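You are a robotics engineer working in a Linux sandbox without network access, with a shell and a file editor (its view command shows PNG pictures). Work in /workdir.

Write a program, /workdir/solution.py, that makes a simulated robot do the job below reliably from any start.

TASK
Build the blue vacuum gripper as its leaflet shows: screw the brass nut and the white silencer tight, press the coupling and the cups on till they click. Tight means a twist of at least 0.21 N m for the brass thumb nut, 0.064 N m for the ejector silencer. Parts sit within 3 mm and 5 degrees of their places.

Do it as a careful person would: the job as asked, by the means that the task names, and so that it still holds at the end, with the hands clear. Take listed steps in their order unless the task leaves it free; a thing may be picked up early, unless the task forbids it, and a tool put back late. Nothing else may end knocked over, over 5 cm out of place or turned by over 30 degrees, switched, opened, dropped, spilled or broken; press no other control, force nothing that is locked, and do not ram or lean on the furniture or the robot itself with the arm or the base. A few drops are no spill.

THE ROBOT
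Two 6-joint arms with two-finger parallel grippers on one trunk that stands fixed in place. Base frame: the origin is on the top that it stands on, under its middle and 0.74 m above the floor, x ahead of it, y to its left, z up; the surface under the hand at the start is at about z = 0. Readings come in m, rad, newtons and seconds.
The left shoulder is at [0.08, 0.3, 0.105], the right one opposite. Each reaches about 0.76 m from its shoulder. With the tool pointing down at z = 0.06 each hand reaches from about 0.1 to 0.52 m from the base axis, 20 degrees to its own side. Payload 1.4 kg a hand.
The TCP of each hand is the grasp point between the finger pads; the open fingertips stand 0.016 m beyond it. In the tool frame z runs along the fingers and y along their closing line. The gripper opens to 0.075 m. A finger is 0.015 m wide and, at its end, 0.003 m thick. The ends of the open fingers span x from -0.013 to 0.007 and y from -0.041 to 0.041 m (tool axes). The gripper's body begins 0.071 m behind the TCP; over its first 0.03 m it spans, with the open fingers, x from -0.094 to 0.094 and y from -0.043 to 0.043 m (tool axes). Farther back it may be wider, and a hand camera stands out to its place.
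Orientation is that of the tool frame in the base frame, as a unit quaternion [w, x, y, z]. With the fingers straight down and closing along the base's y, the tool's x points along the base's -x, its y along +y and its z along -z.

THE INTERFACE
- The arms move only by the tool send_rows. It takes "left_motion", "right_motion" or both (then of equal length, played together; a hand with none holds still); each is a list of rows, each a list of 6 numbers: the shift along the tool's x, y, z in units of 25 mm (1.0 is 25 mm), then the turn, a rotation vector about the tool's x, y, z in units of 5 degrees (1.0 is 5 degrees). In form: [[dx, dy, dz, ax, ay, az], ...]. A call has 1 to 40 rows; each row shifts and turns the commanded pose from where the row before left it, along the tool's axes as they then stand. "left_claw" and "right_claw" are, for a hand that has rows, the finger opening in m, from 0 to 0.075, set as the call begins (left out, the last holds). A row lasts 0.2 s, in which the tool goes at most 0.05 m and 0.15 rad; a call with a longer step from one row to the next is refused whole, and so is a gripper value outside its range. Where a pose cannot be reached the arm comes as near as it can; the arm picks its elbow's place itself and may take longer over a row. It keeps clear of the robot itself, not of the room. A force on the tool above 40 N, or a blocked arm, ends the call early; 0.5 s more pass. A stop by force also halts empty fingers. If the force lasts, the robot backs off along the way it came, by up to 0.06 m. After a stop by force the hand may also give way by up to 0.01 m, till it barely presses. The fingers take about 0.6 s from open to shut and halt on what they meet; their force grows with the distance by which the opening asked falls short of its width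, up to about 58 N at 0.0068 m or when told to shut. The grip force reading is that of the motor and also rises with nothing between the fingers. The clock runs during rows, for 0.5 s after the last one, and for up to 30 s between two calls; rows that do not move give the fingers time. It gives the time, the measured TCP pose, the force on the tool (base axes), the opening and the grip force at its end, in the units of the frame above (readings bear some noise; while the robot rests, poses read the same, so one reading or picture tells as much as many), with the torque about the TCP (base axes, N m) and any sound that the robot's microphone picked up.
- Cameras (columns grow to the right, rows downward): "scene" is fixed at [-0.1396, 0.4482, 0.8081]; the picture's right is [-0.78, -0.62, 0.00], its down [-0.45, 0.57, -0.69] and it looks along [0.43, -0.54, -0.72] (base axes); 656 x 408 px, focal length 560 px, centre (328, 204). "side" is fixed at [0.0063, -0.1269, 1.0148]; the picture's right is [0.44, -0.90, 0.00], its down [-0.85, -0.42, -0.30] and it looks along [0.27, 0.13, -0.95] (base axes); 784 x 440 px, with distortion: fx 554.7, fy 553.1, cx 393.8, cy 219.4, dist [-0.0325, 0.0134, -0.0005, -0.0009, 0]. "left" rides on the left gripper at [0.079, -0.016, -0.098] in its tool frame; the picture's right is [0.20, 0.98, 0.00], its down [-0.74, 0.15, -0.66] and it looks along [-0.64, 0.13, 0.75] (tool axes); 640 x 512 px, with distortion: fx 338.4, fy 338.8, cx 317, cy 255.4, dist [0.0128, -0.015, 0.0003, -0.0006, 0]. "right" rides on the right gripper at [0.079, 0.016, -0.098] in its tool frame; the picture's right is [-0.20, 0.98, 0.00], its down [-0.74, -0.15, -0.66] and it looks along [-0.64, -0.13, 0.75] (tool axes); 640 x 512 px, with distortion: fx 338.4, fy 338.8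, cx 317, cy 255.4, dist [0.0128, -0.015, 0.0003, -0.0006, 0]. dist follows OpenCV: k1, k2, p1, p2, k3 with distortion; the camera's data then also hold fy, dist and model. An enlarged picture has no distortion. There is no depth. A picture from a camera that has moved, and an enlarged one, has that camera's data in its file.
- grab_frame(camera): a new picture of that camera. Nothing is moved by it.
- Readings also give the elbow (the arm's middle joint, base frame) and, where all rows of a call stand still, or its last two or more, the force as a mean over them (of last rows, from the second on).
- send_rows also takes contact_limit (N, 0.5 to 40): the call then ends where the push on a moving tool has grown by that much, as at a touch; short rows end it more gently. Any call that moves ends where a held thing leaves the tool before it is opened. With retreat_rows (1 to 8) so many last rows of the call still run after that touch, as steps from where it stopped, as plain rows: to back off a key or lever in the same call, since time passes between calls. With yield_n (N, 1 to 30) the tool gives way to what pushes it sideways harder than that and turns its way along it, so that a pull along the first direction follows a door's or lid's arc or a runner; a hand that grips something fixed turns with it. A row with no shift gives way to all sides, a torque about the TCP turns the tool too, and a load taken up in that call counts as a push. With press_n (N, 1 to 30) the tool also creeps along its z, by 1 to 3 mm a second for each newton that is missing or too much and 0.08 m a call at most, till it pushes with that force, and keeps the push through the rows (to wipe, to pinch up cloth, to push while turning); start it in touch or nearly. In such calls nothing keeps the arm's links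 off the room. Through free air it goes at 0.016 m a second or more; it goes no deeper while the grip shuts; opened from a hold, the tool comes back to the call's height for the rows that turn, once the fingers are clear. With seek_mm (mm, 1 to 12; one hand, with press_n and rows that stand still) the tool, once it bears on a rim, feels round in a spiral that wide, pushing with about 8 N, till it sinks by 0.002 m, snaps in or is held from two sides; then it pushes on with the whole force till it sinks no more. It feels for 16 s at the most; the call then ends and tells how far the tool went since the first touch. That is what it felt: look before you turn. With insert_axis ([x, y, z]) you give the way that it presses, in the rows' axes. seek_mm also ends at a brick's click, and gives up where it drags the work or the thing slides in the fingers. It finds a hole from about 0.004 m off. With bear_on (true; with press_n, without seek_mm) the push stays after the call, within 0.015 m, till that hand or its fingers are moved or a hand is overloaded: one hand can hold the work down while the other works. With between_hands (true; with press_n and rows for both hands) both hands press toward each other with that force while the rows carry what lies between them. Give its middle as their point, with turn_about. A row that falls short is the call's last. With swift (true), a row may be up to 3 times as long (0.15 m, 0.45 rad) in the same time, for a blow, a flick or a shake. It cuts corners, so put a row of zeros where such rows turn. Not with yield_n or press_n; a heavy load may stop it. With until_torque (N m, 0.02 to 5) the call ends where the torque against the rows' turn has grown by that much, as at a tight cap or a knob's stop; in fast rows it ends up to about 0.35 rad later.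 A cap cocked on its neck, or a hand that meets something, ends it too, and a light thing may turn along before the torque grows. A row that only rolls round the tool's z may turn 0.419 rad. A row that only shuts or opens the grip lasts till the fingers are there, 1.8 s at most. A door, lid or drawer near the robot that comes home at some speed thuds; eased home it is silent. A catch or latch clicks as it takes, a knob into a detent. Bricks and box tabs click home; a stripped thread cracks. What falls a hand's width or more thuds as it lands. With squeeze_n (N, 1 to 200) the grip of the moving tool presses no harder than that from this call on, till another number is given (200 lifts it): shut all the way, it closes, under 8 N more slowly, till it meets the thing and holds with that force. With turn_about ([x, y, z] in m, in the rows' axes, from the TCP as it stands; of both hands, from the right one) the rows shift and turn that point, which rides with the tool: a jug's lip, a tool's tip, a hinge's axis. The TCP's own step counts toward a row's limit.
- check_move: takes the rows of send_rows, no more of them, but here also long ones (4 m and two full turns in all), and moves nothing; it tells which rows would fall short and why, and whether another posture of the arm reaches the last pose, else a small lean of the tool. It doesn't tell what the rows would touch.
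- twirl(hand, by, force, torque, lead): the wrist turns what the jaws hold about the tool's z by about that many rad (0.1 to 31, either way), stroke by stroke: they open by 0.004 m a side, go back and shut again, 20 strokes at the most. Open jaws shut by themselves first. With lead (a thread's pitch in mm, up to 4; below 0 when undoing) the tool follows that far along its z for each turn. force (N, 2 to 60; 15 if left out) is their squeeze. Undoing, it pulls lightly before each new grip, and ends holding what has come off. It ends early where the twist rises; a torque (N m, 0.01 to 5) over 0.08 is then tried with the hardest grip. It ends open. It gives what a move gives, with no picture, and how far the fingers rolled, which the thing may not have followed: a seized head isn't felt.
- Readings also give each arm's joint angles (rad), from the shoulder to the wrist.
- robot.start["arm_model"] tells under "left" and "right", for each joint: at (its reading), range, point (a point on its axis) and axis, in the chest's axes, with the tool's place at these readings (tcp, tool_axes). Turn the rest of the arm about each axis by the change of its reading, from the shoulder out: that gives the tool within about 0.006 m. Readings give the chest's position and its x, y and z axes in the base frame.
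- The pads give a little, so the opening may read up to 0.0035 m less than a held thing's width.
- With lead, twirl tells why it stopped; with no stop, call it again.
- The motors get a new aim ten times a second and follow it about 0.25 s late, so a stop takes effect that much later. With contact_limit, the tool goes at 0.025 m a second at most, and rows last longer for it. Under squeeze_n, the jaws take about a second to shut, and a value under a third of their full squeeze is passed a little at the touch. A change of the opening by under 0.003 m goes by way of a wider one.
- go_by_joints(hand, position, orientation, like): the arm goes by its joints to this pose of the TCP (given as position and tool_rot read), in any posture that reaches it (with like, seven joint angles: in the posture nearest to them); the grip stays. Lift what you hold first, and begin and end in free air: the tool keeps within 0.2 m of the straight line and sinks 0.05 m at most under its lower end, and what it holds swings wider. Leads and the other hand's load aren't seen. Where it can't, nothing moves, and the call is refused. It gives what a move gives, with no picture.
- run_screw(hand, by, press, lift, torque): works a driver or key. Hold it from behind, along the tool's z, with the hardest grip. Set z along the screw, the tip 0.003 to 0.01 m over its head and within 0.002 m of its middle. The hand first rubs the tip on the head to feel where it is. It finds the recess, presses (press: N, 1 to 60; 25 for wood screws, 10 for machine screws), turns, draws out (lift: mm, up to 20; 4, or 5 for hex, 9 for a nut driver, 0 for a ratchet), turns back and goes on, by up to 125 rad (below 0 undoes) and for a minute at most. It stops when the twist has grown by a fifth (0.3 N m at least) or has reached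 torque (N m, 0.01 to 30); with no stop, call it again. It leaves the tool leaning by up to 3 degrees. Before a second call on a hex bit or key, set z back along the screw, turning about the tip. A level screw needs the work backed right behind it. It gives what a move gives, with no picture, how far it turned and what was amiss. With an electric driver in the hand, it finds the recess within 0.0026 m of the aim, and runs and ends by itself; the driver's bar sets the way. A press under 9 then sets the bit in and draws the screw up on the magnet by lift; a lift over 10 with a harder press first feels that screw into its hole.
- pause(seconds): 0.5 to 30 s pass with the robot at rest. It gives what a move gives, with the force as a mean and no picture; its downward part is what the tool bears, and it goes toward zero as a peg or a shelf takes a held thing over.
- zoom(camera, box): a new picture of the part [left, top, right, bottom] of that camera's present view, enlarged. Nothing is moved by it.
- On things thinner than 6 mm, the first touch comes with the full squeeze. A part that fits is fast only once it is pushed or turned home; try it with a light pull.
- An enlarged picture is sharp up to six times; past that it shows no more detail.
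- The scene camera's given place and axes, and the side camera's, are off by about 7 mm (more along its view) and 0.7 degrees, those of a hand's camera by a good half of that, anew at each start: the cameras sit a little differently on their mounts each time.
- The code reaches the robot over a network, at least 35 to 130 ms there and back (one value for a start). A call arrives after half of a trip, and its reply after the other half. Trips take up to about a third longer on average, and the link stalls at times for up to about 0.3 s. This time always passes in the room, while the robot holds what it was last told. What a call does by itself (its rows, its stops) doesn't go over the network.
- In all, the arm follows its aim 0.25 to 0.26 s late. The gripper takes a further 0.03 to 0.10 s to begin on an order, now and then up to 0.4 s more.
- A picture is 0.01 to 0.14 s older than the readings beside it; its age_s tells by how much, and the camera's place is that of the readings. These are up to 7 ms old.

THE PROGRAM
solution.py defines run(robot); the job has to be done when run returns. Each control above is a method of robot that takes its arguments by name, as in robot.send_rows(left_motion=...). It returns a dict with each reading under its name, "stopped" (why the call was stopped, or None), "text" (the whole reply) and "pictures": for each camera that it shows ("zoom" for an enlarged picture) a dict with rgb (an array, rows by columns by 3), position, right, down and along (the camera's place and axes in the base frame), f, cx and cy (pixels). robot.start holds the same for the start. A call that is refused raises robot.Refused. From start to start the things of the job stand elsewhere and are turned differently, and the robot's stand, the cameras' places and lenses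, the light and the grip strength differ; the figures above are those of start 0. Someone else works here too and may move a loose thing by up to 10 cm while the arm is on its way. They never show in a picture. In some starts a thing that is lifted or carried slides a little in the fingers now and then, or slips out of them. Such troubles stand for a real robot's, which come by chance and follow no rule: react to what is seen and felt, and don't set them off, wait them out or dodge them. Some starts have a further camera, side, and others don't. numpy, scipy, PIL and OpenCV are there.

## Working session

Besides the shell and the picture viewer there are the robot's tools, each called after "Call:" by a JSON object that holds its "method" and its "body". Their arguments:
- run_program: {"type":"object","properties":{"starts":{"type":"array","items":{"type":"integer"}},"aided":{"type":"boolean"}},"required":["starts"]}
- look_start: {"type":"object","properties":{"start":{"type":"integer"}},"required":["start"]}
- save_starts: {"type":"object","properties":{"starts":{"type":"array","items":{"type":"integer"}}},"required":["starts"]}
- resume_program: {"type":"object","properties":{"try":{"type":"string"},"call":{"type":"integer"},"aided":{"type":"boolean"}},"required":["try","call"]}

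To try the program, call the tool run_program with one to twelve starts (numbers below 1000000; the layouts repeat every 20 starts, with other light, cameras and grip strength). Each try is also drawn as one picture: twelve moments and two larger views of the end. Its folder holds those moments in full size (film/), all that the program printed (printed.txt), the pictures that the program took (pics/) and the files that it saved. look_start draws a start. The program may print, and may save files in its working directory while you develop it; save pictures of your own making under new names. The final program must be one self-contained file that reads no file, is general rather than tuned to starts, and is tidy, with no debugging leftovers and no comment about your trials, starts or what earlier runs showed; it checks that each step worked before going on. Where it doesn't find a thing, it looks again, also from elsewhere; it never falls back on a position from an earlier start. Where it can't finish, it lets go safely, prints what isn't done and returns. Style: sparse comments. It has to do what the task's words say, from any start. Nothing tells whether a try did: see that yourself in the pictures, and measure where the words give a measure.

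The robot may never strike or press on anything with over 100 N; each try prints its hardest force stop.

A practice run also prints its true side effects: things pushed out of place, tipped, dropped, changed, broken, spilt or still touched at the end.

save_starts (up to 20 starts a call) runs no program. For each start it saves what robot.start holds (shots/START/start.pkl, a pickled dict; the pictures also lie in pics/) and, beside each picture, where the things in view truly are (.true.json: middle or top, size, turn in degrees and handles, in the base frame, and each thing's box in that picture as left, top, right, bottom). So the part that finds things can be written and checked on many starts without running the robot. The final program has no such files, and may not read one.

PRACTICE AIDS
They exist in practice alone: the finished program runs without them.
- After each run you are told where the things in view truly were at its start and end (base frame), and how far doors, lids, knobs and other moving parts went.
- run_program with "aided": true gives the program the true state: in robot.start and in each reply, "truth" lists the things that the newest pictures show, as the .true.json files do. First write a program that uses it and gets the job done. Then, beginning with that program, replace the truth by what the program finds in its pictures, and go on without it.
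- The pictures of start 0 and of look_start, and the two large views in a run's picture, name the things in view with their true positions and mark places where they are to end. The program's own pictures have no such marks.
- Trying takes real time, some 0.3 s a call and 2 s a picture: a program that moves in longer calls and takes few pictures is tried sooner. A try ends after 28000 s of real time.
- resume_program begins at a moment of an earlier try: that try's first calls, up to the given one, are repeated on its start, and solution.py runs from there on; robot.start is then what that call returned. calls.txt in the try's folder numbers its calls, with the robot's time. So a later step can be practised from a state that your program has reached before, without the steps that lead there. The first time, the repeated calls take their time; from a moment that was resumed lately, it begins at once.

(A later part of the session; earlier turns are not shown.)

```bash
cd /workdir && ls; ls dev dev/an; wc -l dev/*.py; ls runs | tail -20
```

```text
dev
pics
runs
shots
solution.py
start0
tmp
dev:
an
build.py
cam0.py
dbg.py
debug.py
e1.py
e2.py
e3.py
e4.py
fit0.py
kin0.py
p1_geom.py
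p2_vision.py
p3_arm.py
p4_cell.py
p5_job.py
pick.py
sheet.py
x1.py
x2.py

dev/an:
a2.py
a3.py
a4.py
a5.py
a6.py
a7.py
bodyfits1.pkl
bodyfits7.pkl
load.py
mounts.pkl
off.py
    12 dev/build.py
    19 dev/cam0.py
     8 dev/dbg.py
    66 dev/debug.py
    24 dev/e1.py
    29 dev/e2.py
    15 dev/e3.py
    45 dev/e4.py
    43 dev/fit0.py
    50 dev/kin0.py
   307 dev/p1_geom.py
   323 dev/p2_vision.py
   349 dev/p3_arm.py
   326 dev/p4_cell.py
   623 dev/p5_job.py
    12 dev/pick.py
    12 dev/sheet.py
    27 dev/x1.py
    32 dev/x2.py
  2322 total
009_start0
009_start3
010_start0
011_start0
011_start1
012_start0
012_start1
013_start0
014_start0
014_start1
015_start1
016_start1
016_start4
017_start1
017_start4
018_start3
018_start4
019_start25
019_start3
020_start3
```

```bash
cd /workdir && cat dev/p3_arm.py
```

```text
# ---------------------------------------------------------------- arms

JOINTS = [0, 1, 3, 4, 5, 6]
FRICTION = np.array([4, 10, 8, 7, 7, 6]) * 1e-3  # how far each motor trails its aim, rad
STIFFNESS = np.array([80, 80, 80, 10, 10, 10.0])  # N m for each rad that a motor is off its aim
PLAY = np.array([1.7, 0.7, 0.3, 0.6, 1.2, 0.5]) * 1e-3  # how far each link trails its motor, rad
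SAG = np.array([0, 13.3, -8.1, 103, 90, 0]) * 1e-3  # rad for each kg m that a joint bears
MASSES = np.triu(np.tile([1.0, 0.6, 0.4, 0.9], (6, 1)), -1)
# What is unknown at each start: joint offsets, the arm's footing, the camera's seat.
SPREAD = np.r_[0.012, 0.015, 0.015, 0.05, 0.03, 0.06, [1.5 * MM] * 3, 6e-3, 6e-3, 3e-3, [4 * MM] * 3, [5e-3] * 3]
STILL = [0.0] * 6
WIDEST = 0.075
PAD = np.array([0.7, 0, 9]) * MM  # the middle of the pads' ends, in the tool frame


def finger_section(h):
    """The corners (x, y from the pad, z) of a finger at h mm from its tip."""
    thick = np.interp(h, [0, 28, 51, 87], [2.8, 7.7, 17.4, 28])
    return np.array([(x, y, 16.4 - h) for x in (7, -5.6 - 0.86 * h) for y in (0, thick)]) * MM


FINGER = [Block(np.r_[finger_section(a), finger_section(b)]) for a, b in ((0, 28), (28, 87))]
FINGER_OUTLINE = np.array([(7.0, 17.4, -35), (6.8, 7.7, -11.5), (6.6, 2.8, 16.6), (6.2, 0, 15.6), (-5.4, 0, 15.4),
                           (-28.7, 0.56, -12)]) * MM
FINGER_POINTS = np.vstack([np.linspace(section[k], section[k + 2], 3 + h // 9) for k in (0, 1)
                           for h in (0, 4, 8, 13, 18, 24, 30, 37, 45, 54, 64, 75, 87) for section in [finger_section(h)]])
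PALM = box((-92, 10), (-47, 47), (-101, -70))
FOOT = Lathe([(42, 0), (42, 60), (58, 60), (58, 150)])
FOOT_PLATE = box((-38, 38), (-104, 104), (0, 3))


def read_pose(reply, side):
    w, x, y, z = reply[side + '_tool_rot']
    return frame(reply[side + '_position'], Rotation.from_quat([x, y, z, w]).as_matrix())


def both_fingers(points, opening):
    return [(points + SIDEWAYS * opening / 2) * [1, side, 1] for side in (1, -1)]


def reachable(q):
    return np.isfinite(q).all(-1)


class Arm:
    """One arm. Joint angles are as read; poses are true ones, by way of the calibration."""

    def __init__(self, robot, side):
        self.robot, self.side = robot, side
        self.inward = 1 if side == 'right' else -1
        model, chest = robot.start['arm_model'][side], np.array(robot.start['chest position'])
        self.rest, self.limits = np.array(model['at'])[JOINTS], np.array(model['range'])[JOINTS]
        self.points, self.axes = np.array(model['point'])[JOINTS] + chest, unit(np.array(model['axis'])[JOINTS])
        self.rest_tool = frame(model['tcp'] + chest, squared(model['tool_axes']))
        self.spans = np.diff(np.r_[self.points, [self.rest_tool[:3, 3]]], axis=0)[..., None]
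        self.lens = View(robot.start['pictures'][side])
        self.given_mount = inverse(read_pose(robot.start, side)) @ self.lens.pose
        self.errors, self.seat, self.seat_weight = np.zeros(18), np.zeros(6), np.zeros((6, 6))
        self.seated, self.sightings = False, []
        self.drag = np.zeros(6)  # which way friction holds each joint back, -1 to 1
        self.heard = ''
        self.read(robot.start)
        self.aim = self.motor
        self.held = None  # a Thing, in the tool frame

    # -- geometry

    def chain(self, q):
        """The tool's pose, and each joint's point and axis."""
        turns = rot(self.axes * (q - self.rest)[..., None])
        for k in range(1, 6):
            turns[..., k, :, :] = turns[..., k - 1, :, :] @ turns[..., k, :, :]
        spans = (turns @ self.spans)[..., 0]
        ends = self.points[0] + np.cumsum(spans, -2)
        tool = frame(ends[..., 5, :], turns[..., 5, :, :] @ self.rest_tool[:3, :3])
        return tool, ends - spans, (turns @ self.axes[..., None])[..., 0]

    def invert(self, pose, q=None):
        """The angles for a pose; NaN where there are none."""
        if q is None:
            wrist = apply(pose, [-0.044, 0, -0.17]) - self.points[0]
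            bearing = np.arctan2(wrist[..., 1], wrist[..., 0])
            roll = (bearing - np.arctan2(pose[..., 1, 1], pose[..., 0, 1]) + 1.5 * np.pi) % (2 * np.pi) - np.pi
            q = np.stack(np.broadcast_arrays(bearing * self.inward, 0.2, 1.6, 1.2, np.pi / 2, roll * self.inward), -1)
        for _ in range(16):
            tool, points, axes = self.chain(q)
            miss = difference(pose, tool)
            found = np.abs(miss).max(-1) < 2e-5
            if found.all():
                break
            slope = np.concatenate([cross(axes, tool[..., None, :3, 3] - points), axes], -1)
            step = np.linalg.solve(slope @ slope.swapaxes(-1, -2) + 1e-7 * np.eye(6), slope @ miss[..., None])[..., 0]
            q = q + step / np.maximum(1, 2 * np.abs(step).max(-1, keepdims=True))
        return np.where(found[..., None], q, np.nan)

    def bend(self, q, errors):
        tool, points, axes = self.chain(q)
        weights = np.concatenate([points[..., 2:5, :], apply(tool, [0, 0, -0.11])[..., None, :]], -2)
        levers = ((weights[..., None, :, :] - points[..., None, :]) * cross(axes, UP)[..., None, :]).sum(-1)
        return errors[..., :6] + SAG * (levers * MASSES).sum(-1)

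    def footing(self, errors):
        """Where the arm stands, given that its tool starts about where it is read."""
        bent = self.chain(self.rest + self.bend(self.rest, errors))[0]
        return nudged(frame(self.rest_tool[:3, 3] + 1.8 * MM * UP), errors[..., 6:12]) @ frame(-bent[..., :3, 3])

    def tool(self, q=None, errors=None):
        q, errors = self.q if q is None else q, self.errors if errors is None else errors
        return self.footing(errors) @ self.chain(q + self.bend(q, errors))[0]

    def camera(self, q=None, errors=None):
        return self.tool(q, errors) @ nudged(self.given_mount, (self.errors if errors is None else errors)[..., 12:])

    def joints_for(self, pose, seed=None, margin=0.03):
        """The angles that put the tool there; NaN where it is out of reach."""
        true = self.invert(inverse(self.footing(self.errors)) @ pose, seed)
        q = true - self.bend(true - self.bend(true, self.errors), self.errors)
        within = (q > self.limits[:, 0] + margin) & (q < self.limits[:, 1] - margin)
        return np.where(within.all(-1, keepdims=True), q, np.nan)

    def limbs(self, q):
        """Balls that cover the camera, the wrist, the forearm and the upper arm."""
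        footing = self.footing(self.errors)
        tool, points, axes = self.chain(q + self.bend(q, self.errors))
        near = np.array([(86, 16 * self.inward, -106), (60, 10 * self.inward, -105), (30, 0, -105), (-44, 0, -110),
                         (-44, 0, -150)]) * MM
        motor = points[..., 4:5, :] - axes[..., 4:5, :] * self.inward * np.array([[-0.04], [0.01], [0.048]])
        share = np.linspace(0, 1, 6)[:, None]
        rods = [points[..., k:k + 1, :] * (1 - share) + points[..., k - 1:k, :] * share for k in (3, 2)]
        radii = np.r_[20, 13, 15, 40, 36, 40, 42, 40, 45, [38] * 4, 55, 55, [42] * 4, 48] * MM
        return apply(footing, np.concatenate([apply(tool, near), motor, *rods], -2)), radii

    def gaps(self, q, things, opening, load=None):
        """The least gap between the arm, with its load, and the things or its own foot."""
        points = np.vstack([PALM.corners] + both_fingers(FINGER_POINTS, opening))
        if load is not None:
            points = np.r_[points, apply(load.pose, load.shape.corners[::1 + len(load.shape.corners) // 60])]
            points = np.r_[points, apply(load.pose, load.shape.edges(UP)[::3, :3])]
        hand, (limbs, radii) = apply(self.tool(q), points), self.limbs(q)
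        floor = np.r_[np.zeros(16), np.full(len(points) - 8, -4 * MM)]  # fingers and load may skim the mat
        own = clearance(np.concatenate([limbs[..., :8, :], hand], -2), np.r_[radii[:8], np.zeros(len(points))],
                        things + self.foot()[:1], floor)
        return np.minimum(own, clearance(limbs[..., 8:-2, :], radii[8:-2], things))

    def foot(self):
        return [Thing('arm', shape, frame(self.points[0] * [1, 1, 0])) for shape in (FOOT, FOOT_PLATE)]

    def fingers(self, tool=None):
        return [Thing('finger', Block(points), self.tool() if tool is None else tool) for block in FINGER
                for points in both_fingers(block.corners, self.width)]

    def bulk(self, q=None):
        """The whole arm, as things that are in the way or in the picture; the camera comes last."""
        q = self.q if q is None else q
        tool, (limbs, radii) = self.tool(q), self.limbs(q)
        balls = [Thing('arm', Balls(limbs[some], radii[some]), frame()) for some in (slice(3, None), slice(3))]
        return self.fingers(tool) + [Thing('arm', PALM, tool)] + self.foot() + balls

    # -- calibration

    def calibrate(self, body, free=False):
        """Finds the errors that best explain the sightings of the body; with free, the body's pose too."""
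        q, seen, weights = (np.array(column) for column in zip(*self.sightings))
        spread = np.r_[SPREAD, np.array([0.05, 0.05, 1 * MM, 0.01, 0.01, 0.1]) if free else np.full(6, 1e-6)]
        x = np.r_[self.errors, np.zeros(6)]
        for _ in range(4):
            tries = x + np.r_[[np.zeros(24)], np.eye(24) * 1e-6][:, None]
            miss = difference(self.camera(q, tries[..., :18]) @ seen, nudged(body, tries[..., 18:]))
            miss = (weights @ miss[..., None])[..., 0]
            miss = (miss / np.sqrt(1 + (miss[0] ** 2).sum(-1, keepdims=True) / 20)).reshape(25, -1)
            slope = (miss[1:] - miss[0]) / 1e-6
            curve, pull = slope @ slope.T + np.diag(1 / spread ** 2), slope @ miss[0] + x / spread ** 2
            curve[12:18, 12:18] += self.seat_weight
            pull[12:18] += self.seat_weight @ (x[12:18] - self.seat)
            x = x - np.linalg.solve(curve, pull)
        self.errors = x[:18]
        return nudged(body, x[18:])

    def find_seat(self):
        """Finds how the camera sits on the hand, from the outline of the open fingers."""
        view = self.look(apply(self.tool(), [0, 0, -0.005]), 0.1)
        view.pose = self.given_mount
        edges = [line_edge(a, b, 1.2 * MM)[1:-1] if norm(a - b) > 4 * MM else line_edge(a, b, 0.4 * MM)[1:-1]
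                 for corners in both_fingers(FINGER_OUTLINE, self.width) for a, b in zip(corners, corners[1:])]
        jaws = Block(np.eye(4)[:, :3] * MM + 0.2 * UP, np.vstack(edges))
        pivot = frame(self.given_mount[:3, 3])
        jaws.lines[:, :3] -= pivot[:3, 3]
        fit = fit_pose([view], [Thing('fingers', jaws, pivot)], (), 11 * MM, (5 * MM, 5e-3), 4 * MM)
        fit = fit_pose([view], [Thing('fingers', jaws, fit.pose)], (), 0, (5 * MM, 5e-3), 0.8 * MM)
        show(view, 'seat', [Thing('fingers', jaws, fit.pose)], text=f'{fit.support:.2f}')  #D
        if fit.support < 0.6:
            return False
        self.seat = difference(pivot @ inverse(fit.pose) @ self.given_mount, self.given_mount)
        self.seat_weight = np.linalg.inv(np.linalg.inv(fit.information + np.diag(1 / SPREAD[12:] ** 2))
                                         + np.diag([0.15 * MM] * 3 + [1e-4] * 3) ** 2)
        self.errors[12:] = self.seat
        note('seat', self.side, self.seat * 1e3, fit.support)  #D
        return True

    # -- moving

    def read(self, reply):
        self.reply = reply
        angles = np.array(reply[self.side + '_joint angles'])[JOINTS]
        refined = self.invert(read_pose(reply, self.side), angles)
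        self.motor = refined if reachable(refined) else angles
        self.width = reply[self.side + '_grip_width']
        self.force = np.array(reply.get(self.side + '_mean force', reply[self.side + '_contact_force']))
        self.moment = np.array(reply[self.side + '_moment'])
        self.heard += str(reply.get('heard', ''))

    @property
    def q(self):
        return self.motor - self.drag * PLAY

    def rows(self, aims, swift):
        rows, last = [], self.chain(self.aim)[0]
        for goal in self.chain(np.array(aims))[0]:
            step = difference(goal, last)
            count = int(1 + max(norm(step[:3]) / 0.045, norm(step[3:]) / (0.4 if swift else 0.145)))
            for _ in range(count):
                rows.append(np.r_[step[:3] @ last[:3, :3] / 0.025, step[3:] @ last[:3, :3] / (5 * DEG)] / count)
                last = nudged(last, step / count)
        return [row.tolist() for row in rows]

    def send(self, rows, opening=None, **options):
        if opening is not None:
            options[self.side + '_claw'] = float(np.clip(opening, 0, WIDEST))
        for k in range(0, len(rows), 40):
            try:
                self.read(self.robot.send_rows(**{self.side + '_motion': rows[k:k + 40]}, **options))
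            except self.robot.Refused as refusal:
                self.lost_aim()
                raise Trouble(f'a move was refused: {refusal}')
            if self.reply['stopped']:
                self.lost_aim()
                raise Trouble(f'the {self.side} arm was stopped: {self.reply["stopped"]}')

    def lost_aim(self):
        self.aim, self.drag = self.motor, np.zeros(6)

    def drive(self, aims, drag, opening=None, wait=0, touching=False, **options):
        """Sends the motors through these aims. In free air, where they come to rest tells where the command is."""
        self.send(self.rows(aims, options.get('swift')) + [STILL] * wait, opening, **options)
        self.aim, self.drag = aims[-1], drag
        if not touching:
            likely = self.motor + drag * FRICTION
            self.aim = likely + np.clip(0.4 * (self.aim - likely), -3e-3, 3e-3)

    def correct(self, shift):
        """Takes note that the command lies that far from where it was thought to be."""
        aim = self.invert(shifted(self.chain(self.aim)[0], shift), self.aim)
        if reachable(aim):
            self.aim = aim

    def bearing(self, q):
        """How far each motor must be led to push down with one newton on what the fingers hold."""
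        tool, points, axes = self.chain(q + self.bend(q, self.errors))
        point = apply(tool, PAD if self.held is None else self.held.middle)
        return -cross(axes, point[..., None, :] - points)[..., 2] / STIFFNESS

    def twist(self):
        """The twist against a clockwise turn, beyond friction: by the moment read, and by how far the wrist lags."""
        lag = self.drag[5] * (self.aim - self.motor)[5] - 1.7 * FRICTION[5]
        return (self.moment[2] - 0.03 + 0.9 * STIFFNESS[5] * lag) / 2

    def follow(self, path, opening=None, wait=0, push=0.0, **options):
        """Runs through joint angles, leading each joint by as much as its friction holds it back."""
        last, drag, aims = self.q, self.drag, []
        for q in path:
            drag = drag + (np.sign(q - last) - drag) * np.clip(np.abs(q - last) / 1.5e-3 - 0.3, 0, 1)
            aims.append(q + drag * (FRICTION + PLAY))
            last = q
        self.drive(aims + push * self.bearing(path), drag, opening, wait, **options)
        note('  moved', len(path), difference(self.tool(), self.tool(last)) * 1e3, 'F', self.force, 'M', self.moment, 'w', self.width * 1e3, self.reply['stopped'], level=1)  #D

    def path(self, poses, near=True):
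        q = self.joints_for(np.array(poses), self.q if near else None, margin=0.003)
        if not reachable(q).all():
            raise Trouble(f'the {self.side} arm cannot reach the place')
        return q

    def sweep(self, start, goal, step=0.036):
        """Joint angles evenly spaced from start to goal."""
        tools = self.chain(np.linspace(start, goal, 5))[0]
        ways = difference(tools[1:], tools[:-1])
        count = int(1 + 4 * max(norm(ways[:, :3]).max(), norm(ways[:, 3:]).max() * 0.277) / step)
        return np.linspace(start, goal, count + 1)[1:]

    def move(self, *corners, step=0.012, **options):
        """Goes straight from corner to corner."""
        poses = [self.tool()]
        for corner in corners:
            way = difference(corner, poses[-1])
            poses += steps(poses[-1], corner, int(1 + max(norm(way[:3]) / step, norm(way[3:]) / 0.13)))
        self.follow(self.path(poses[1:]), **options)

    def lift(self, rise, **options):
        """Goes straight up, or as far of the way as the arm reaches."""
        q = self.joints_for(shifted(self.tool(), np.outer([1, 2, 3], UP) * rise / 3), self.q, margin=0.003)
        if reachable(q[0]):
            self.follow(q[reachable(q)], **options)

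    def ease(self, goals, tremor=(2.1, 0.5), push=0.0, touching=False):
        """Goes through poses near by, a row for each, with a fading tremor that keeps the joints from sticking.

        With push (N, for each row) it also bears straight down on what it holds."""
        aims = self.path(goals) + np.multiply.outer(push, self.bearing(self.q))
        swings = np.linspace(*tremor, len(aims) - 1) * (-1) ** np.arange(len(aims) - 1)
        aims[:-1] += np.outer(swings, FRICTION * [1, 1, -1, 1, 1, 1])
        self.drive(aims, np.zeros(6), touching=touching)
        note('  eased', difference(self.tool(), goals[-1]) * 1e3, 'F', self.force * 1.0, 'e', (aims[-1] - self.motor) * 1e3, self.reply['stopped'], level=1)  #D

    def settle(self, goal, within, tries=2):
        for _ in range(tries):
            miss = difference(self.tool(), goal)
            if norm(miss[:3] * [1, 1, 0.6]) > within or norm(miss[3:]) > 0.4 * DEG + 8 * within:
                self.ease(steps(self.tool(), goal, 3) + [goal] * 6)

    def open(self, opening):
        self.held = None
        self.send([STILL] * 2, opening, squeeze_n=200)
        note('  open', opening, 'w', self.width * 1e3, 'F', self.force, level=1)  #D

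    def shut(self, force):
        for _ in range(3):
            self.send([STILL] * 3, 0, squeeze_n=force)
            note('  shut', force, 'w', self.width * 1e3, self.reply[self.side + '_finger_force'], 'F', self.force, level=1)  #D
            if self.reply[self.side + '_finger_force'] > 0.7 * min(force, 40):
                break

    def look(self, around=None, size=0.0):
        """The hand camera's whole picture, or the part of it that spans that size around a point."""
        if around is None:
            picture = self.robot.grab_frame(camera=self.side)['pictures'][self.side]
        else:
            self.lens.pose = self.camera()
            half = np.clip(size * self.lens.scale(around) / 2, 43, 250) * np.array([1.25, 1])
            middle = np.clip(self.lens.pixel(around), half, self.lens.size - half)
            window = np.r_[middle - half, middle + half].tolist()
            picture = self.robot.zoom(camera=self.side, box=window)['pictures']['zoom']
        view = View(picture)
        motor = self.invert(view.pose @ inverse(self.given_mount), self.motor)
        if reachable(motor):
            self.motor = motor
        view.pose, view.q = self.camera(), self.q
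        return view
```

```bash
cd /workdir && cat dev/p4_cell.py
```

```text
# ---------------------------------------------------------------- the bench

class Leaflet:
    """A card that leans back from its foot. Where it stands is narrowed down as it comes into view."""
    SHIFTS = np.array(grid(np.arange(-28, 29, 4), np.arange(-60, 61, 5), [0])).T * MM

    def __init__(self, foot, right, left):
        section = ((0, -44), (130, 225), (195, -44))
        self.corners = np.array([(foot + x, y, z) for y in (right, left) for x, z in section]) * MM
        along = np.linspace(right + 10, left - 10, 20)
        marks = [(foot + 5, y, -34, 1) for y in along] + [(foot - 8, y, -44, -1) for y in along]
        marks += [(foot + 10, end + way * side * step, -24, side) for end, way in ((right, 1), (left, -1))
                  for side in (1, -1) for step in range(3, 40, 6)]
        marks = np.array(marks, float)
        self.marks, self.pale = marks[:, :3] * MM + self.SHIFTS[:, None], marks[:, 3]
        self.votes = np.zeros(len(self.SHIFTS))
        self.update()

    def update(self):
        x, y, _ = self.SHIFTS[self.votes > self.votes.max() - 3].T
        margins = np.array([(x.min() - 5 * MM, end, 0) for end in (y.min() - 4 * MM, y.max() + 4 * MM)])
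        self.thing = Thing('leaflet', Block((self.corners + margins[:, None]).reshape(-1, 3)), frame())

    def observe(self, view, body, colours, free):
        points = apply(body, self.marks)
        wrong = np.where(self.pale > 0, view.lookup(colours['mat'] & free, points),
                         view.lookup(colours['pale'] & free, points))
        self.votes -= wrong.sum(1)
        self.update()


class Bench:
    """What is known of the bench, and the ways of the arms over it."""

    def __init__(self, robot):
        self.arms = [Arm(robot, side) for side in ('right', 'left')]
        self.body = None
        self.fitted = []  # parts on the body, in its frame
        self.started = None  # a part that is on its mate, but not yet known to be home
        self.loose = []
        self.leaflets = [Leaflet(*place) for place in LEAFLETS]
        self.places = self.doubt = None  # places on the mat, and how much each still needs a look
        self.outlooks, self.visited = {}, []

    def assembly(self):
        return placed(BODY + STAND + self.fitted + ([self.started] if self.started else []), self.body)

    def fixtures(self):
        if self.body is None:
            return [POLE]
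        return [POLE] + self.assembly() + placed(NEIGHBOURS + [card.thing for card in self.leaflets], self.body)

    def other(self, arm):
        return self.arms[arm is self.arms[0]]

    def obstacles(self, arm, but=None):
        """What is in this arm's way while the other one is parked."""
        other = self.other(arm)
        return self.fixtures() + [thing for thing in self.loose if thing is not but] + other.bulk(self.parking(other))

    # -- moving about

    def parking(self, arm):
        return np.array([-0.2 if self.body is None else -0.9, -0.41, 1.86, 1.44, np.pi / 2, 0])

    def raised(self, arm, q):
        """Joint angles over q, with the hand leaning outward as far as the wrist needs it."""
        tool = arm.tool(q)
        outward = cross(unit((tool[:3, 3] - arm.points[0]) * [1, 1, 0]), UP)
        rise, tilt = grid([0.02, 0.045, 0.075, 0.11], np.array([0, 5, 10, 16, 24, 34]) * DEG)
        options = arm.joints_for(nudged(tool, np.c_[np.outer(rise, UP), np.outer(tilt, outward)]), q)
        return [row[reachable(row)][0] for row in options.reshape(4, -1, 6) if reachable(row).any()]

    def route(self, arm, goal, opening):
        """Corners of a short free way to the goal, if possible higher than any loose part can stand."""
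        things = self.fixtures() + self.loose + self.other(arm).bulk()
        ends = np.array([arm.q, goal])
        room, places = arm.gaps(ends, things, opening, arm.held), arm.tool(ends)[:, :3, 3]
        known = {}

        def free(a, b, margin):
            key = a.tobytes() + b.tobytes()
            if key not in known:
                path = arm.sweep(a, b, 0.012)
                far = norm(arm.tool(path)[:, None, :3, 3] - places)
                known[key] = arm.gaps(path, things, opening, arm.held), (0.8 * room - 1 * MM + 0.2 * far).min(1)
            gaps, need = known[key]
            return (gaps > np.minimum(need, margin) + min(room.min(), 0) * (need > 0)).all()

        def length(way):
            corners = arm.tool(np.array(way))[:, :3, 3]
            return len(way) + norm(np.diff(corners, axis=0)).sum() + 0.3 * (corners[1:-1, 2] < 0.07).sum()

        starts, goals = ([q] + self.raised(arm, q) for q in ends)
        folded = [np.r_[q[0], self.parking(arm)[1:5], q[5]] for q in ends]
        ways = [[ends[0], a, b, goal] for a in starts for b in goals]
        ways += [[ends[0], a, *middle, b, goal] for a in starts for b in goals
                 for middle in (folded[:1], folded[1:], [np.mean(folded, axis=0)], folded)]
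        ways.sort(key=length)
        for margin in np.array([12, 7, 3]) * MM:
            for way in ways:
                legs = [(a, b) for a, b in zip(way, way[1:]) if (a != b).any()]
                if all(free(a, b, margin) for a, b in sorted(legs, key=lambda leg: norm(leg[0] - leg[1]))):
                    return [b for _, b in legs]
        raise Trouble(f'no free way for the {arm.side} arm')

    def go(self, arm, goal, opening=None):
        if not reachable(goal):
            raise Trouble(f'the {arm.side} arm cannot reach the place')
        way = self.route(arm, goal, max(arm.width, opening or 0))
        note('travel', arm.side, len(way), arm.tool(goal)[:3, 3], level=1)  #D
        for corner in way:
            arm.follow(arm.sweep(arm.q, corner, 0.025 if arm.held else 0.036), opening, wait=1)

    def park(self, arm):
        if np.abs(self.parking(arm) - arm.q).max() > 0.1:
            self.go(arm, self.parking(arm))

    def travel(self, arm, goal, opening=None):
        self.park(self.other(arm))
        self.go(arm, goal, opening)

    # -- finding the body

    def sight_body(self, arm, view, others, wide=False):
        """Fits the body in a hand camera's picture and adds that to the arm's sightings."""
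        things = placed(BODY, self.body)
        others = others + arm.fingers() + placed(self.fitted, self.body)
        fit = fit_pose([view], things, others, 5 * MM, (5 * MM, 1.5 * DEG), 2.5 * MM)
        if wide and fit.support < 0.75:
            fit = max(fit, search_pose(view, things, others), key=lambda fit: fit.support)
        fit = fit_pose([view], placed(BODY, fit.pose), others, 0, (5 * MM, 2 * DEG), 1 * MM)
        show(view, 'body', placed(BODY, fit.pose), others, f'{fit.support:.2f} {fit.count}')  #D
        note('body', arm.side, round(fit.support, 2), fit.count, difference(fit.pose, self.body) * 1e3)  #D
        if fit.support < 0.55 or fit.count < (60 if wide else 40) or not wide and lean(fit.pose) > 1.4 * DEG:
            return None
        spread = 2 * np.linalg.inv(fit.information + np.eye(6)) + np.diag([0.4 * MM] * 3 + [2e-3] * 3) ** 2
        arm.sightings.append((view.q, inverse(view.pose) @ fit.pose, np.linalg.cholesky(np.linalg.inv(spread)).T))
        return fit.pose

    def guess_body(self, view):
        """The pose of the biggest blue top that is about as long as the body."""
        _, labels = cv2.connectedComponents(view.colours()['blue'].astype(np.uint8))
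        best, pose = 0, None
        for k in np.flatnonzero(np.bincount(labels.ravel())[1:] > 500) + 1:
            points = view.on_level(np.argwhere(labels == k)[:, ::-1], BODY_TOP - 3 * MM)[:, :2]
            middle, size, angle = cv2.minAreaRect(points.astype(np.float32))
            if 0.16 < max(size) < 0.27 and 0.05 < min(size) < 0.13 and len(points) > best:
                yaw = (angle + 90 * (size[0] > size[1]) + 90) % 180 - 90
                best, pose = len(points), frame([*middle, BODY_TOP]) @ spun(yaw * DEG)
        return pose

    def find_body(self):
        arm = self.arms[0]
        for reach, bearing, yaw, tilt in ((0.17, 30, 40, 15), (0.17, 55, 65, 15), (0.2, 10, 15, 15), (0.24, 40, 40, 25),
                                          (0.2, 55, 40, 5), (0.2, 20, 60, 5), (0.28, 55, 70, 25)):
            place = arm.points[0] * [1, 1, 0] + rot(UP * bearing * DEG) @ [reach, 0, 0.17]
            self.go(arm, arm.joints_for(hand_pose(place, yaw * DEG, tilt * DEG)))
            view = arm.look()
            show(view, 'find')  #D
            arm.seated = arm.seated or arm.find_seat()
            self.body = self.guess_body(view)
            if self.body is not None:
                seen = self.sight_body(arm, arm.look(self.body[:3, 3], 0.22), [], wide=True)
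                if seen is not None:
                    self.body = arm.calibrate(frame([*seen[:2, 3], BODY_TOP]), free=True)
                    return
            self.body = None
        raise Trouble('the blue body was not found')

    def calibrate(self, arm):
        """Views the body from three postures that differ as much as they can."""
        q, cameras = self.viewpoints(arm)
        marks = apply(self.body, BODY[0].shape.corners[:4])
        worth = []
        for arm.lens.pose in cameras:
            pixels = arm.lens.pixel(marks)
            shown = arm.lens.shows(pixels, 25) & (pixels[:, 1] < 235) & (arm.lens.depth(marks) > 0.05)
            way = arm.lens.eye - self.body[:3, 3]
            worth.append(shown.mean() ** 2 * unit(way)[2] / max(norm(way), 0.2))
        worth = np.array(worth)
        for _ in range(8):
            if len(arm.sightings) >= 3 and arm.seated:
                break
            novelty = np.min([norm(q - seen[0]) for seen in arm.sightings] + [np.ones(len(q))], axis=0)
            best = np.argmax(worth * novelty)
            worth[norm(q - q[best]) < 0.2] = 0
            try:
                self.travel(arm, q[best])
            except Trouble:
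                continue
            arm.seated = arm.seated or arm.find_seat()
            if self.sight_body(arm, arm.look(self.body[:3, 3], 0.2), [], wide=True) is not None:
                first = arm is self.arms[0]
                self.body = arm.calibrate(frame([*self.body[:2, 3], BODY_TOP]) if first else self.body, free=first)
                self.observe(arm)
        note('calibrated', arm.side, arm.errors * 1e3, difference(self.body, frame()) * 1e3)  #D
        if len(arm.sightings) < 2 or not arm.seated:
            raise Trouble(f'the {arm.side} hand could not be calibrated on the body')

    # -- finding the parts

    def viewpoints(self, arm):
        """Free postures high over the mat, and where the camera is in each."""
        if arm not in self.outlooks:
            reach, bearing, yaw, tilt, height = grid([0.16, 0.24, 0.32, 0.4], np.arange(-45, 106, 15) * arm.inward,
                                                     np.arange(-90, 91, 30), [0, 0.3], [0.145, 0.2])
            places = arm.points[0] * [1, 1, 0] + (rot(np.outer(bearing * DEG, UP))[..., 0].T * reach).T
            q = arm.joints_for(hand_pose(places + np.outer(height, UP), (bearing + yaw) * DEG, tilt), margin=0.06)
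            q = q[reachable(q)]
            self.outlooks[arm] = q[arm.gaps(q, self.obstacles(arm), WIDEST) > 25 * MM]
        return self.outlooks[arm], arm.camera(self.outlooks[arm])

    def room(self, points, things):
        """How far each place on the mat is from the fixtures and those things."""
        things = things + self.fixtures() + [arm.foot()[0] for arm in self.arms]
        return clearance(points[:, None] + np.outer([0, 0.02], UP), np.zeros(1), things, -1, 0.1)

    def lay_out_mat(self):
        x, y = grid(np.arange(-0.36, 0.26, 0.02), np.arange(TAPES[0] - 0.01, TAPES[1] + 0.02, 0.02))
        points = apply(self.body, np.c_[x, y, np.full(len(x), 0.012 - BODY_TOP)])
        self.places = points[(self.room(points, []) > 0) & (points[:, 0] > -0.02)]
        self.doubt = np.ones(len(self.places))

    def masks(self, arm, view, colours):
        """Which pixels nothing known stands in front of, and which of them show the mat."""
        own = arm.bulk()[:-1] + ([arm.held.at(arm.tool() @ arm.held.pose)] if arm.held else [])
        free = ~view.cover(own + self.other(arm).bulk() + [POLE] + self.assembly(), 5)
        for card in self.leaflets:
            card.observe(view, self.body, colours, free)
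        points = view.on_level(np.moveaxis(np.indices(view.size[::-1])[::-1], 0, -1), 0)
        across = apply(inverse(self.body), points)[..., 1]
        ground = free & ~view.cover(self.fixtures(), 5) & (norm(points - view.eye) < 0.6) & (points[..., 0] > -0.06)
        ground &= (across > TAPES[0] - 0.08) & (across < TAPES[1] + 0.08)
        for tape in TAPES:
            near = colours['brass'] & ground & (np.abs(across - tape) < 0.02)
            if near.any() and np.ptp(points[near][:, 0]) > 0.07:
                colours['brass'] &= np.abs(across - np.median(across[near])) > 7.5 * MM
        return free, ground

    def observe(self, arm):
        """Updates the loose parts from a whole picture."""
        view = arm.look()
        colours = view.colours()
        free, ground = self.masks(arm, view, colours)
        others = arm.fingers() + self.assembly()

        def confirmed(thing):
            """Whether the thing's edges are where they should be; a flat thing is moved onto them."""
            flat = thing.name in ('plate', 'rack')
            spread = (5 * MM, 5 * MM, 1 * MM, 0.3 * DEG, 0.3 * DEG, 8 * DEG if flat else 1e-4)
            fit = fit_pose([view], [thing], others, (8 if flat else 4) * MM, spread, (5 if flat else 1.5) * MM)
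            if flat and fit.support > 0.65 and fit.count > 55:
                thing.pose = fit.pose
            return fit.support > 0.65 and fit.count > 30

        for old in self.loose:
            if old.name in ('plate', 'rack') and view.lookup(free, old.middle) and confirmed(old):
                free &= ~view.cover([old], 4)
        found = [thing for thing in spot(view, colours, free, ground) if norm(thing.middle - view.eye) < 0.5]
        for old in list(self.loose):
            twin = next((new for new in found if norm(new.middle - old.middle) < 22 * MM), None)
            if twin is None:
                inner = (apply(old.pose, old.shape.corners) + 3 * old.middle) / 4
                if view.lookup(colours['mat'] & free, inner).mean() > 0.7 and not confirmed(old):
                    self.loose.remove(old)
            elif twin.name == old.name:
                if twin.score > old.score * (0.6 if norm(twin.middle - old.middle) > 12 * MM else 1):
                    old.pose, old.score = twin.pose, twin.score
                found.remove(twin)
            elif twin.score > old.score and not confirmed(old):
                self.loose.remove(old)
            else:
                found.remove(twin)
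        for thing in found:
            thing.score *= 1.3 if confirmed(thing) else 1
        self.loose += found
        self.doubt[view.lookup(ground, self.places, 8) & view.lookup(free, self.places + 0.02 * UP, 8)
                   & (norm(self.places - view.eye) < 0.45)] = 0
        show(view, 'observe', self.loose, free=ground)  #D
        note('observe', arm.side, round(self.doubt.sum()), [f'{t.name[:3]}{lean(t.pose) / DEG:.0f}' for t in self.loose])  #D

    def in_view(self, arm):
        """The places on the mat that the arm's lens should show past the fingers and the body."""
        pixels, way = arm.lens.pixel(self.places), arm.lens.eye - self.places
        beside = (pixels[:, 1] < 185) | (pixels[:, 1] < 330) & (np.abs(pixels[:, 0] - 320 + 45 * arm.inward) > 210)
        over = apply(inverse(self.body), self.places + way * 0.025 / way[:, 2:])
        return arm.lens.shows(pixels, 25) & beside & (norm(way) < 0.42) & (BODY[0].shape.gap(over) > 0.012)

    def survey(self, enough, least):
        """Looks over the doubtful places until enough() holds or no view is worth that much."""
        for _ in range(16):
            if enough():
                break
            options = []
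            for arm in self.arms:
                for q, arm.lens.pose in zip(*self.viewpoints(arm)):
                    shown = self.in_view(arm)
                    again = sum(arm is other and norm(q - seen) < 0.4 for other, seen in self.visited)
                    options.append((self.doubt @ shown / (1 + 0.1 * norm(q - arm.q) + 2 * again), arm, q, shown))
            worth, arm, q, shown = max(options, key=lambda option: option[0])
            if worth < least:
                break
            self.visited.append((arm, q))
            try:
                self.travel(arm, q, WIDEST)
            except Trouble:
                continue
            self.doubt[shown] *= 0.3
            self.observe(arm)
        return enough()

    def suspect(self, point, reach):
        """Calls for new looks around a point."""
        self.doubt = np.maximum(self.doubt, 3 / (1 + (norm(self.places - point) / reach) ** 4))

    def start(self):
        for arm in self.arms:
            arm.move(hand_pose(arm.tool()[:3, 3] * [0.65, 1, 0] + 0.14 * UP, 0.0), step=0.036, opening=WIDEST)
            self.park(arm)
        self.find_body()
        self.lay_out_mat()
        for arm in self.arms:
            self.calibrate(arm)
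```

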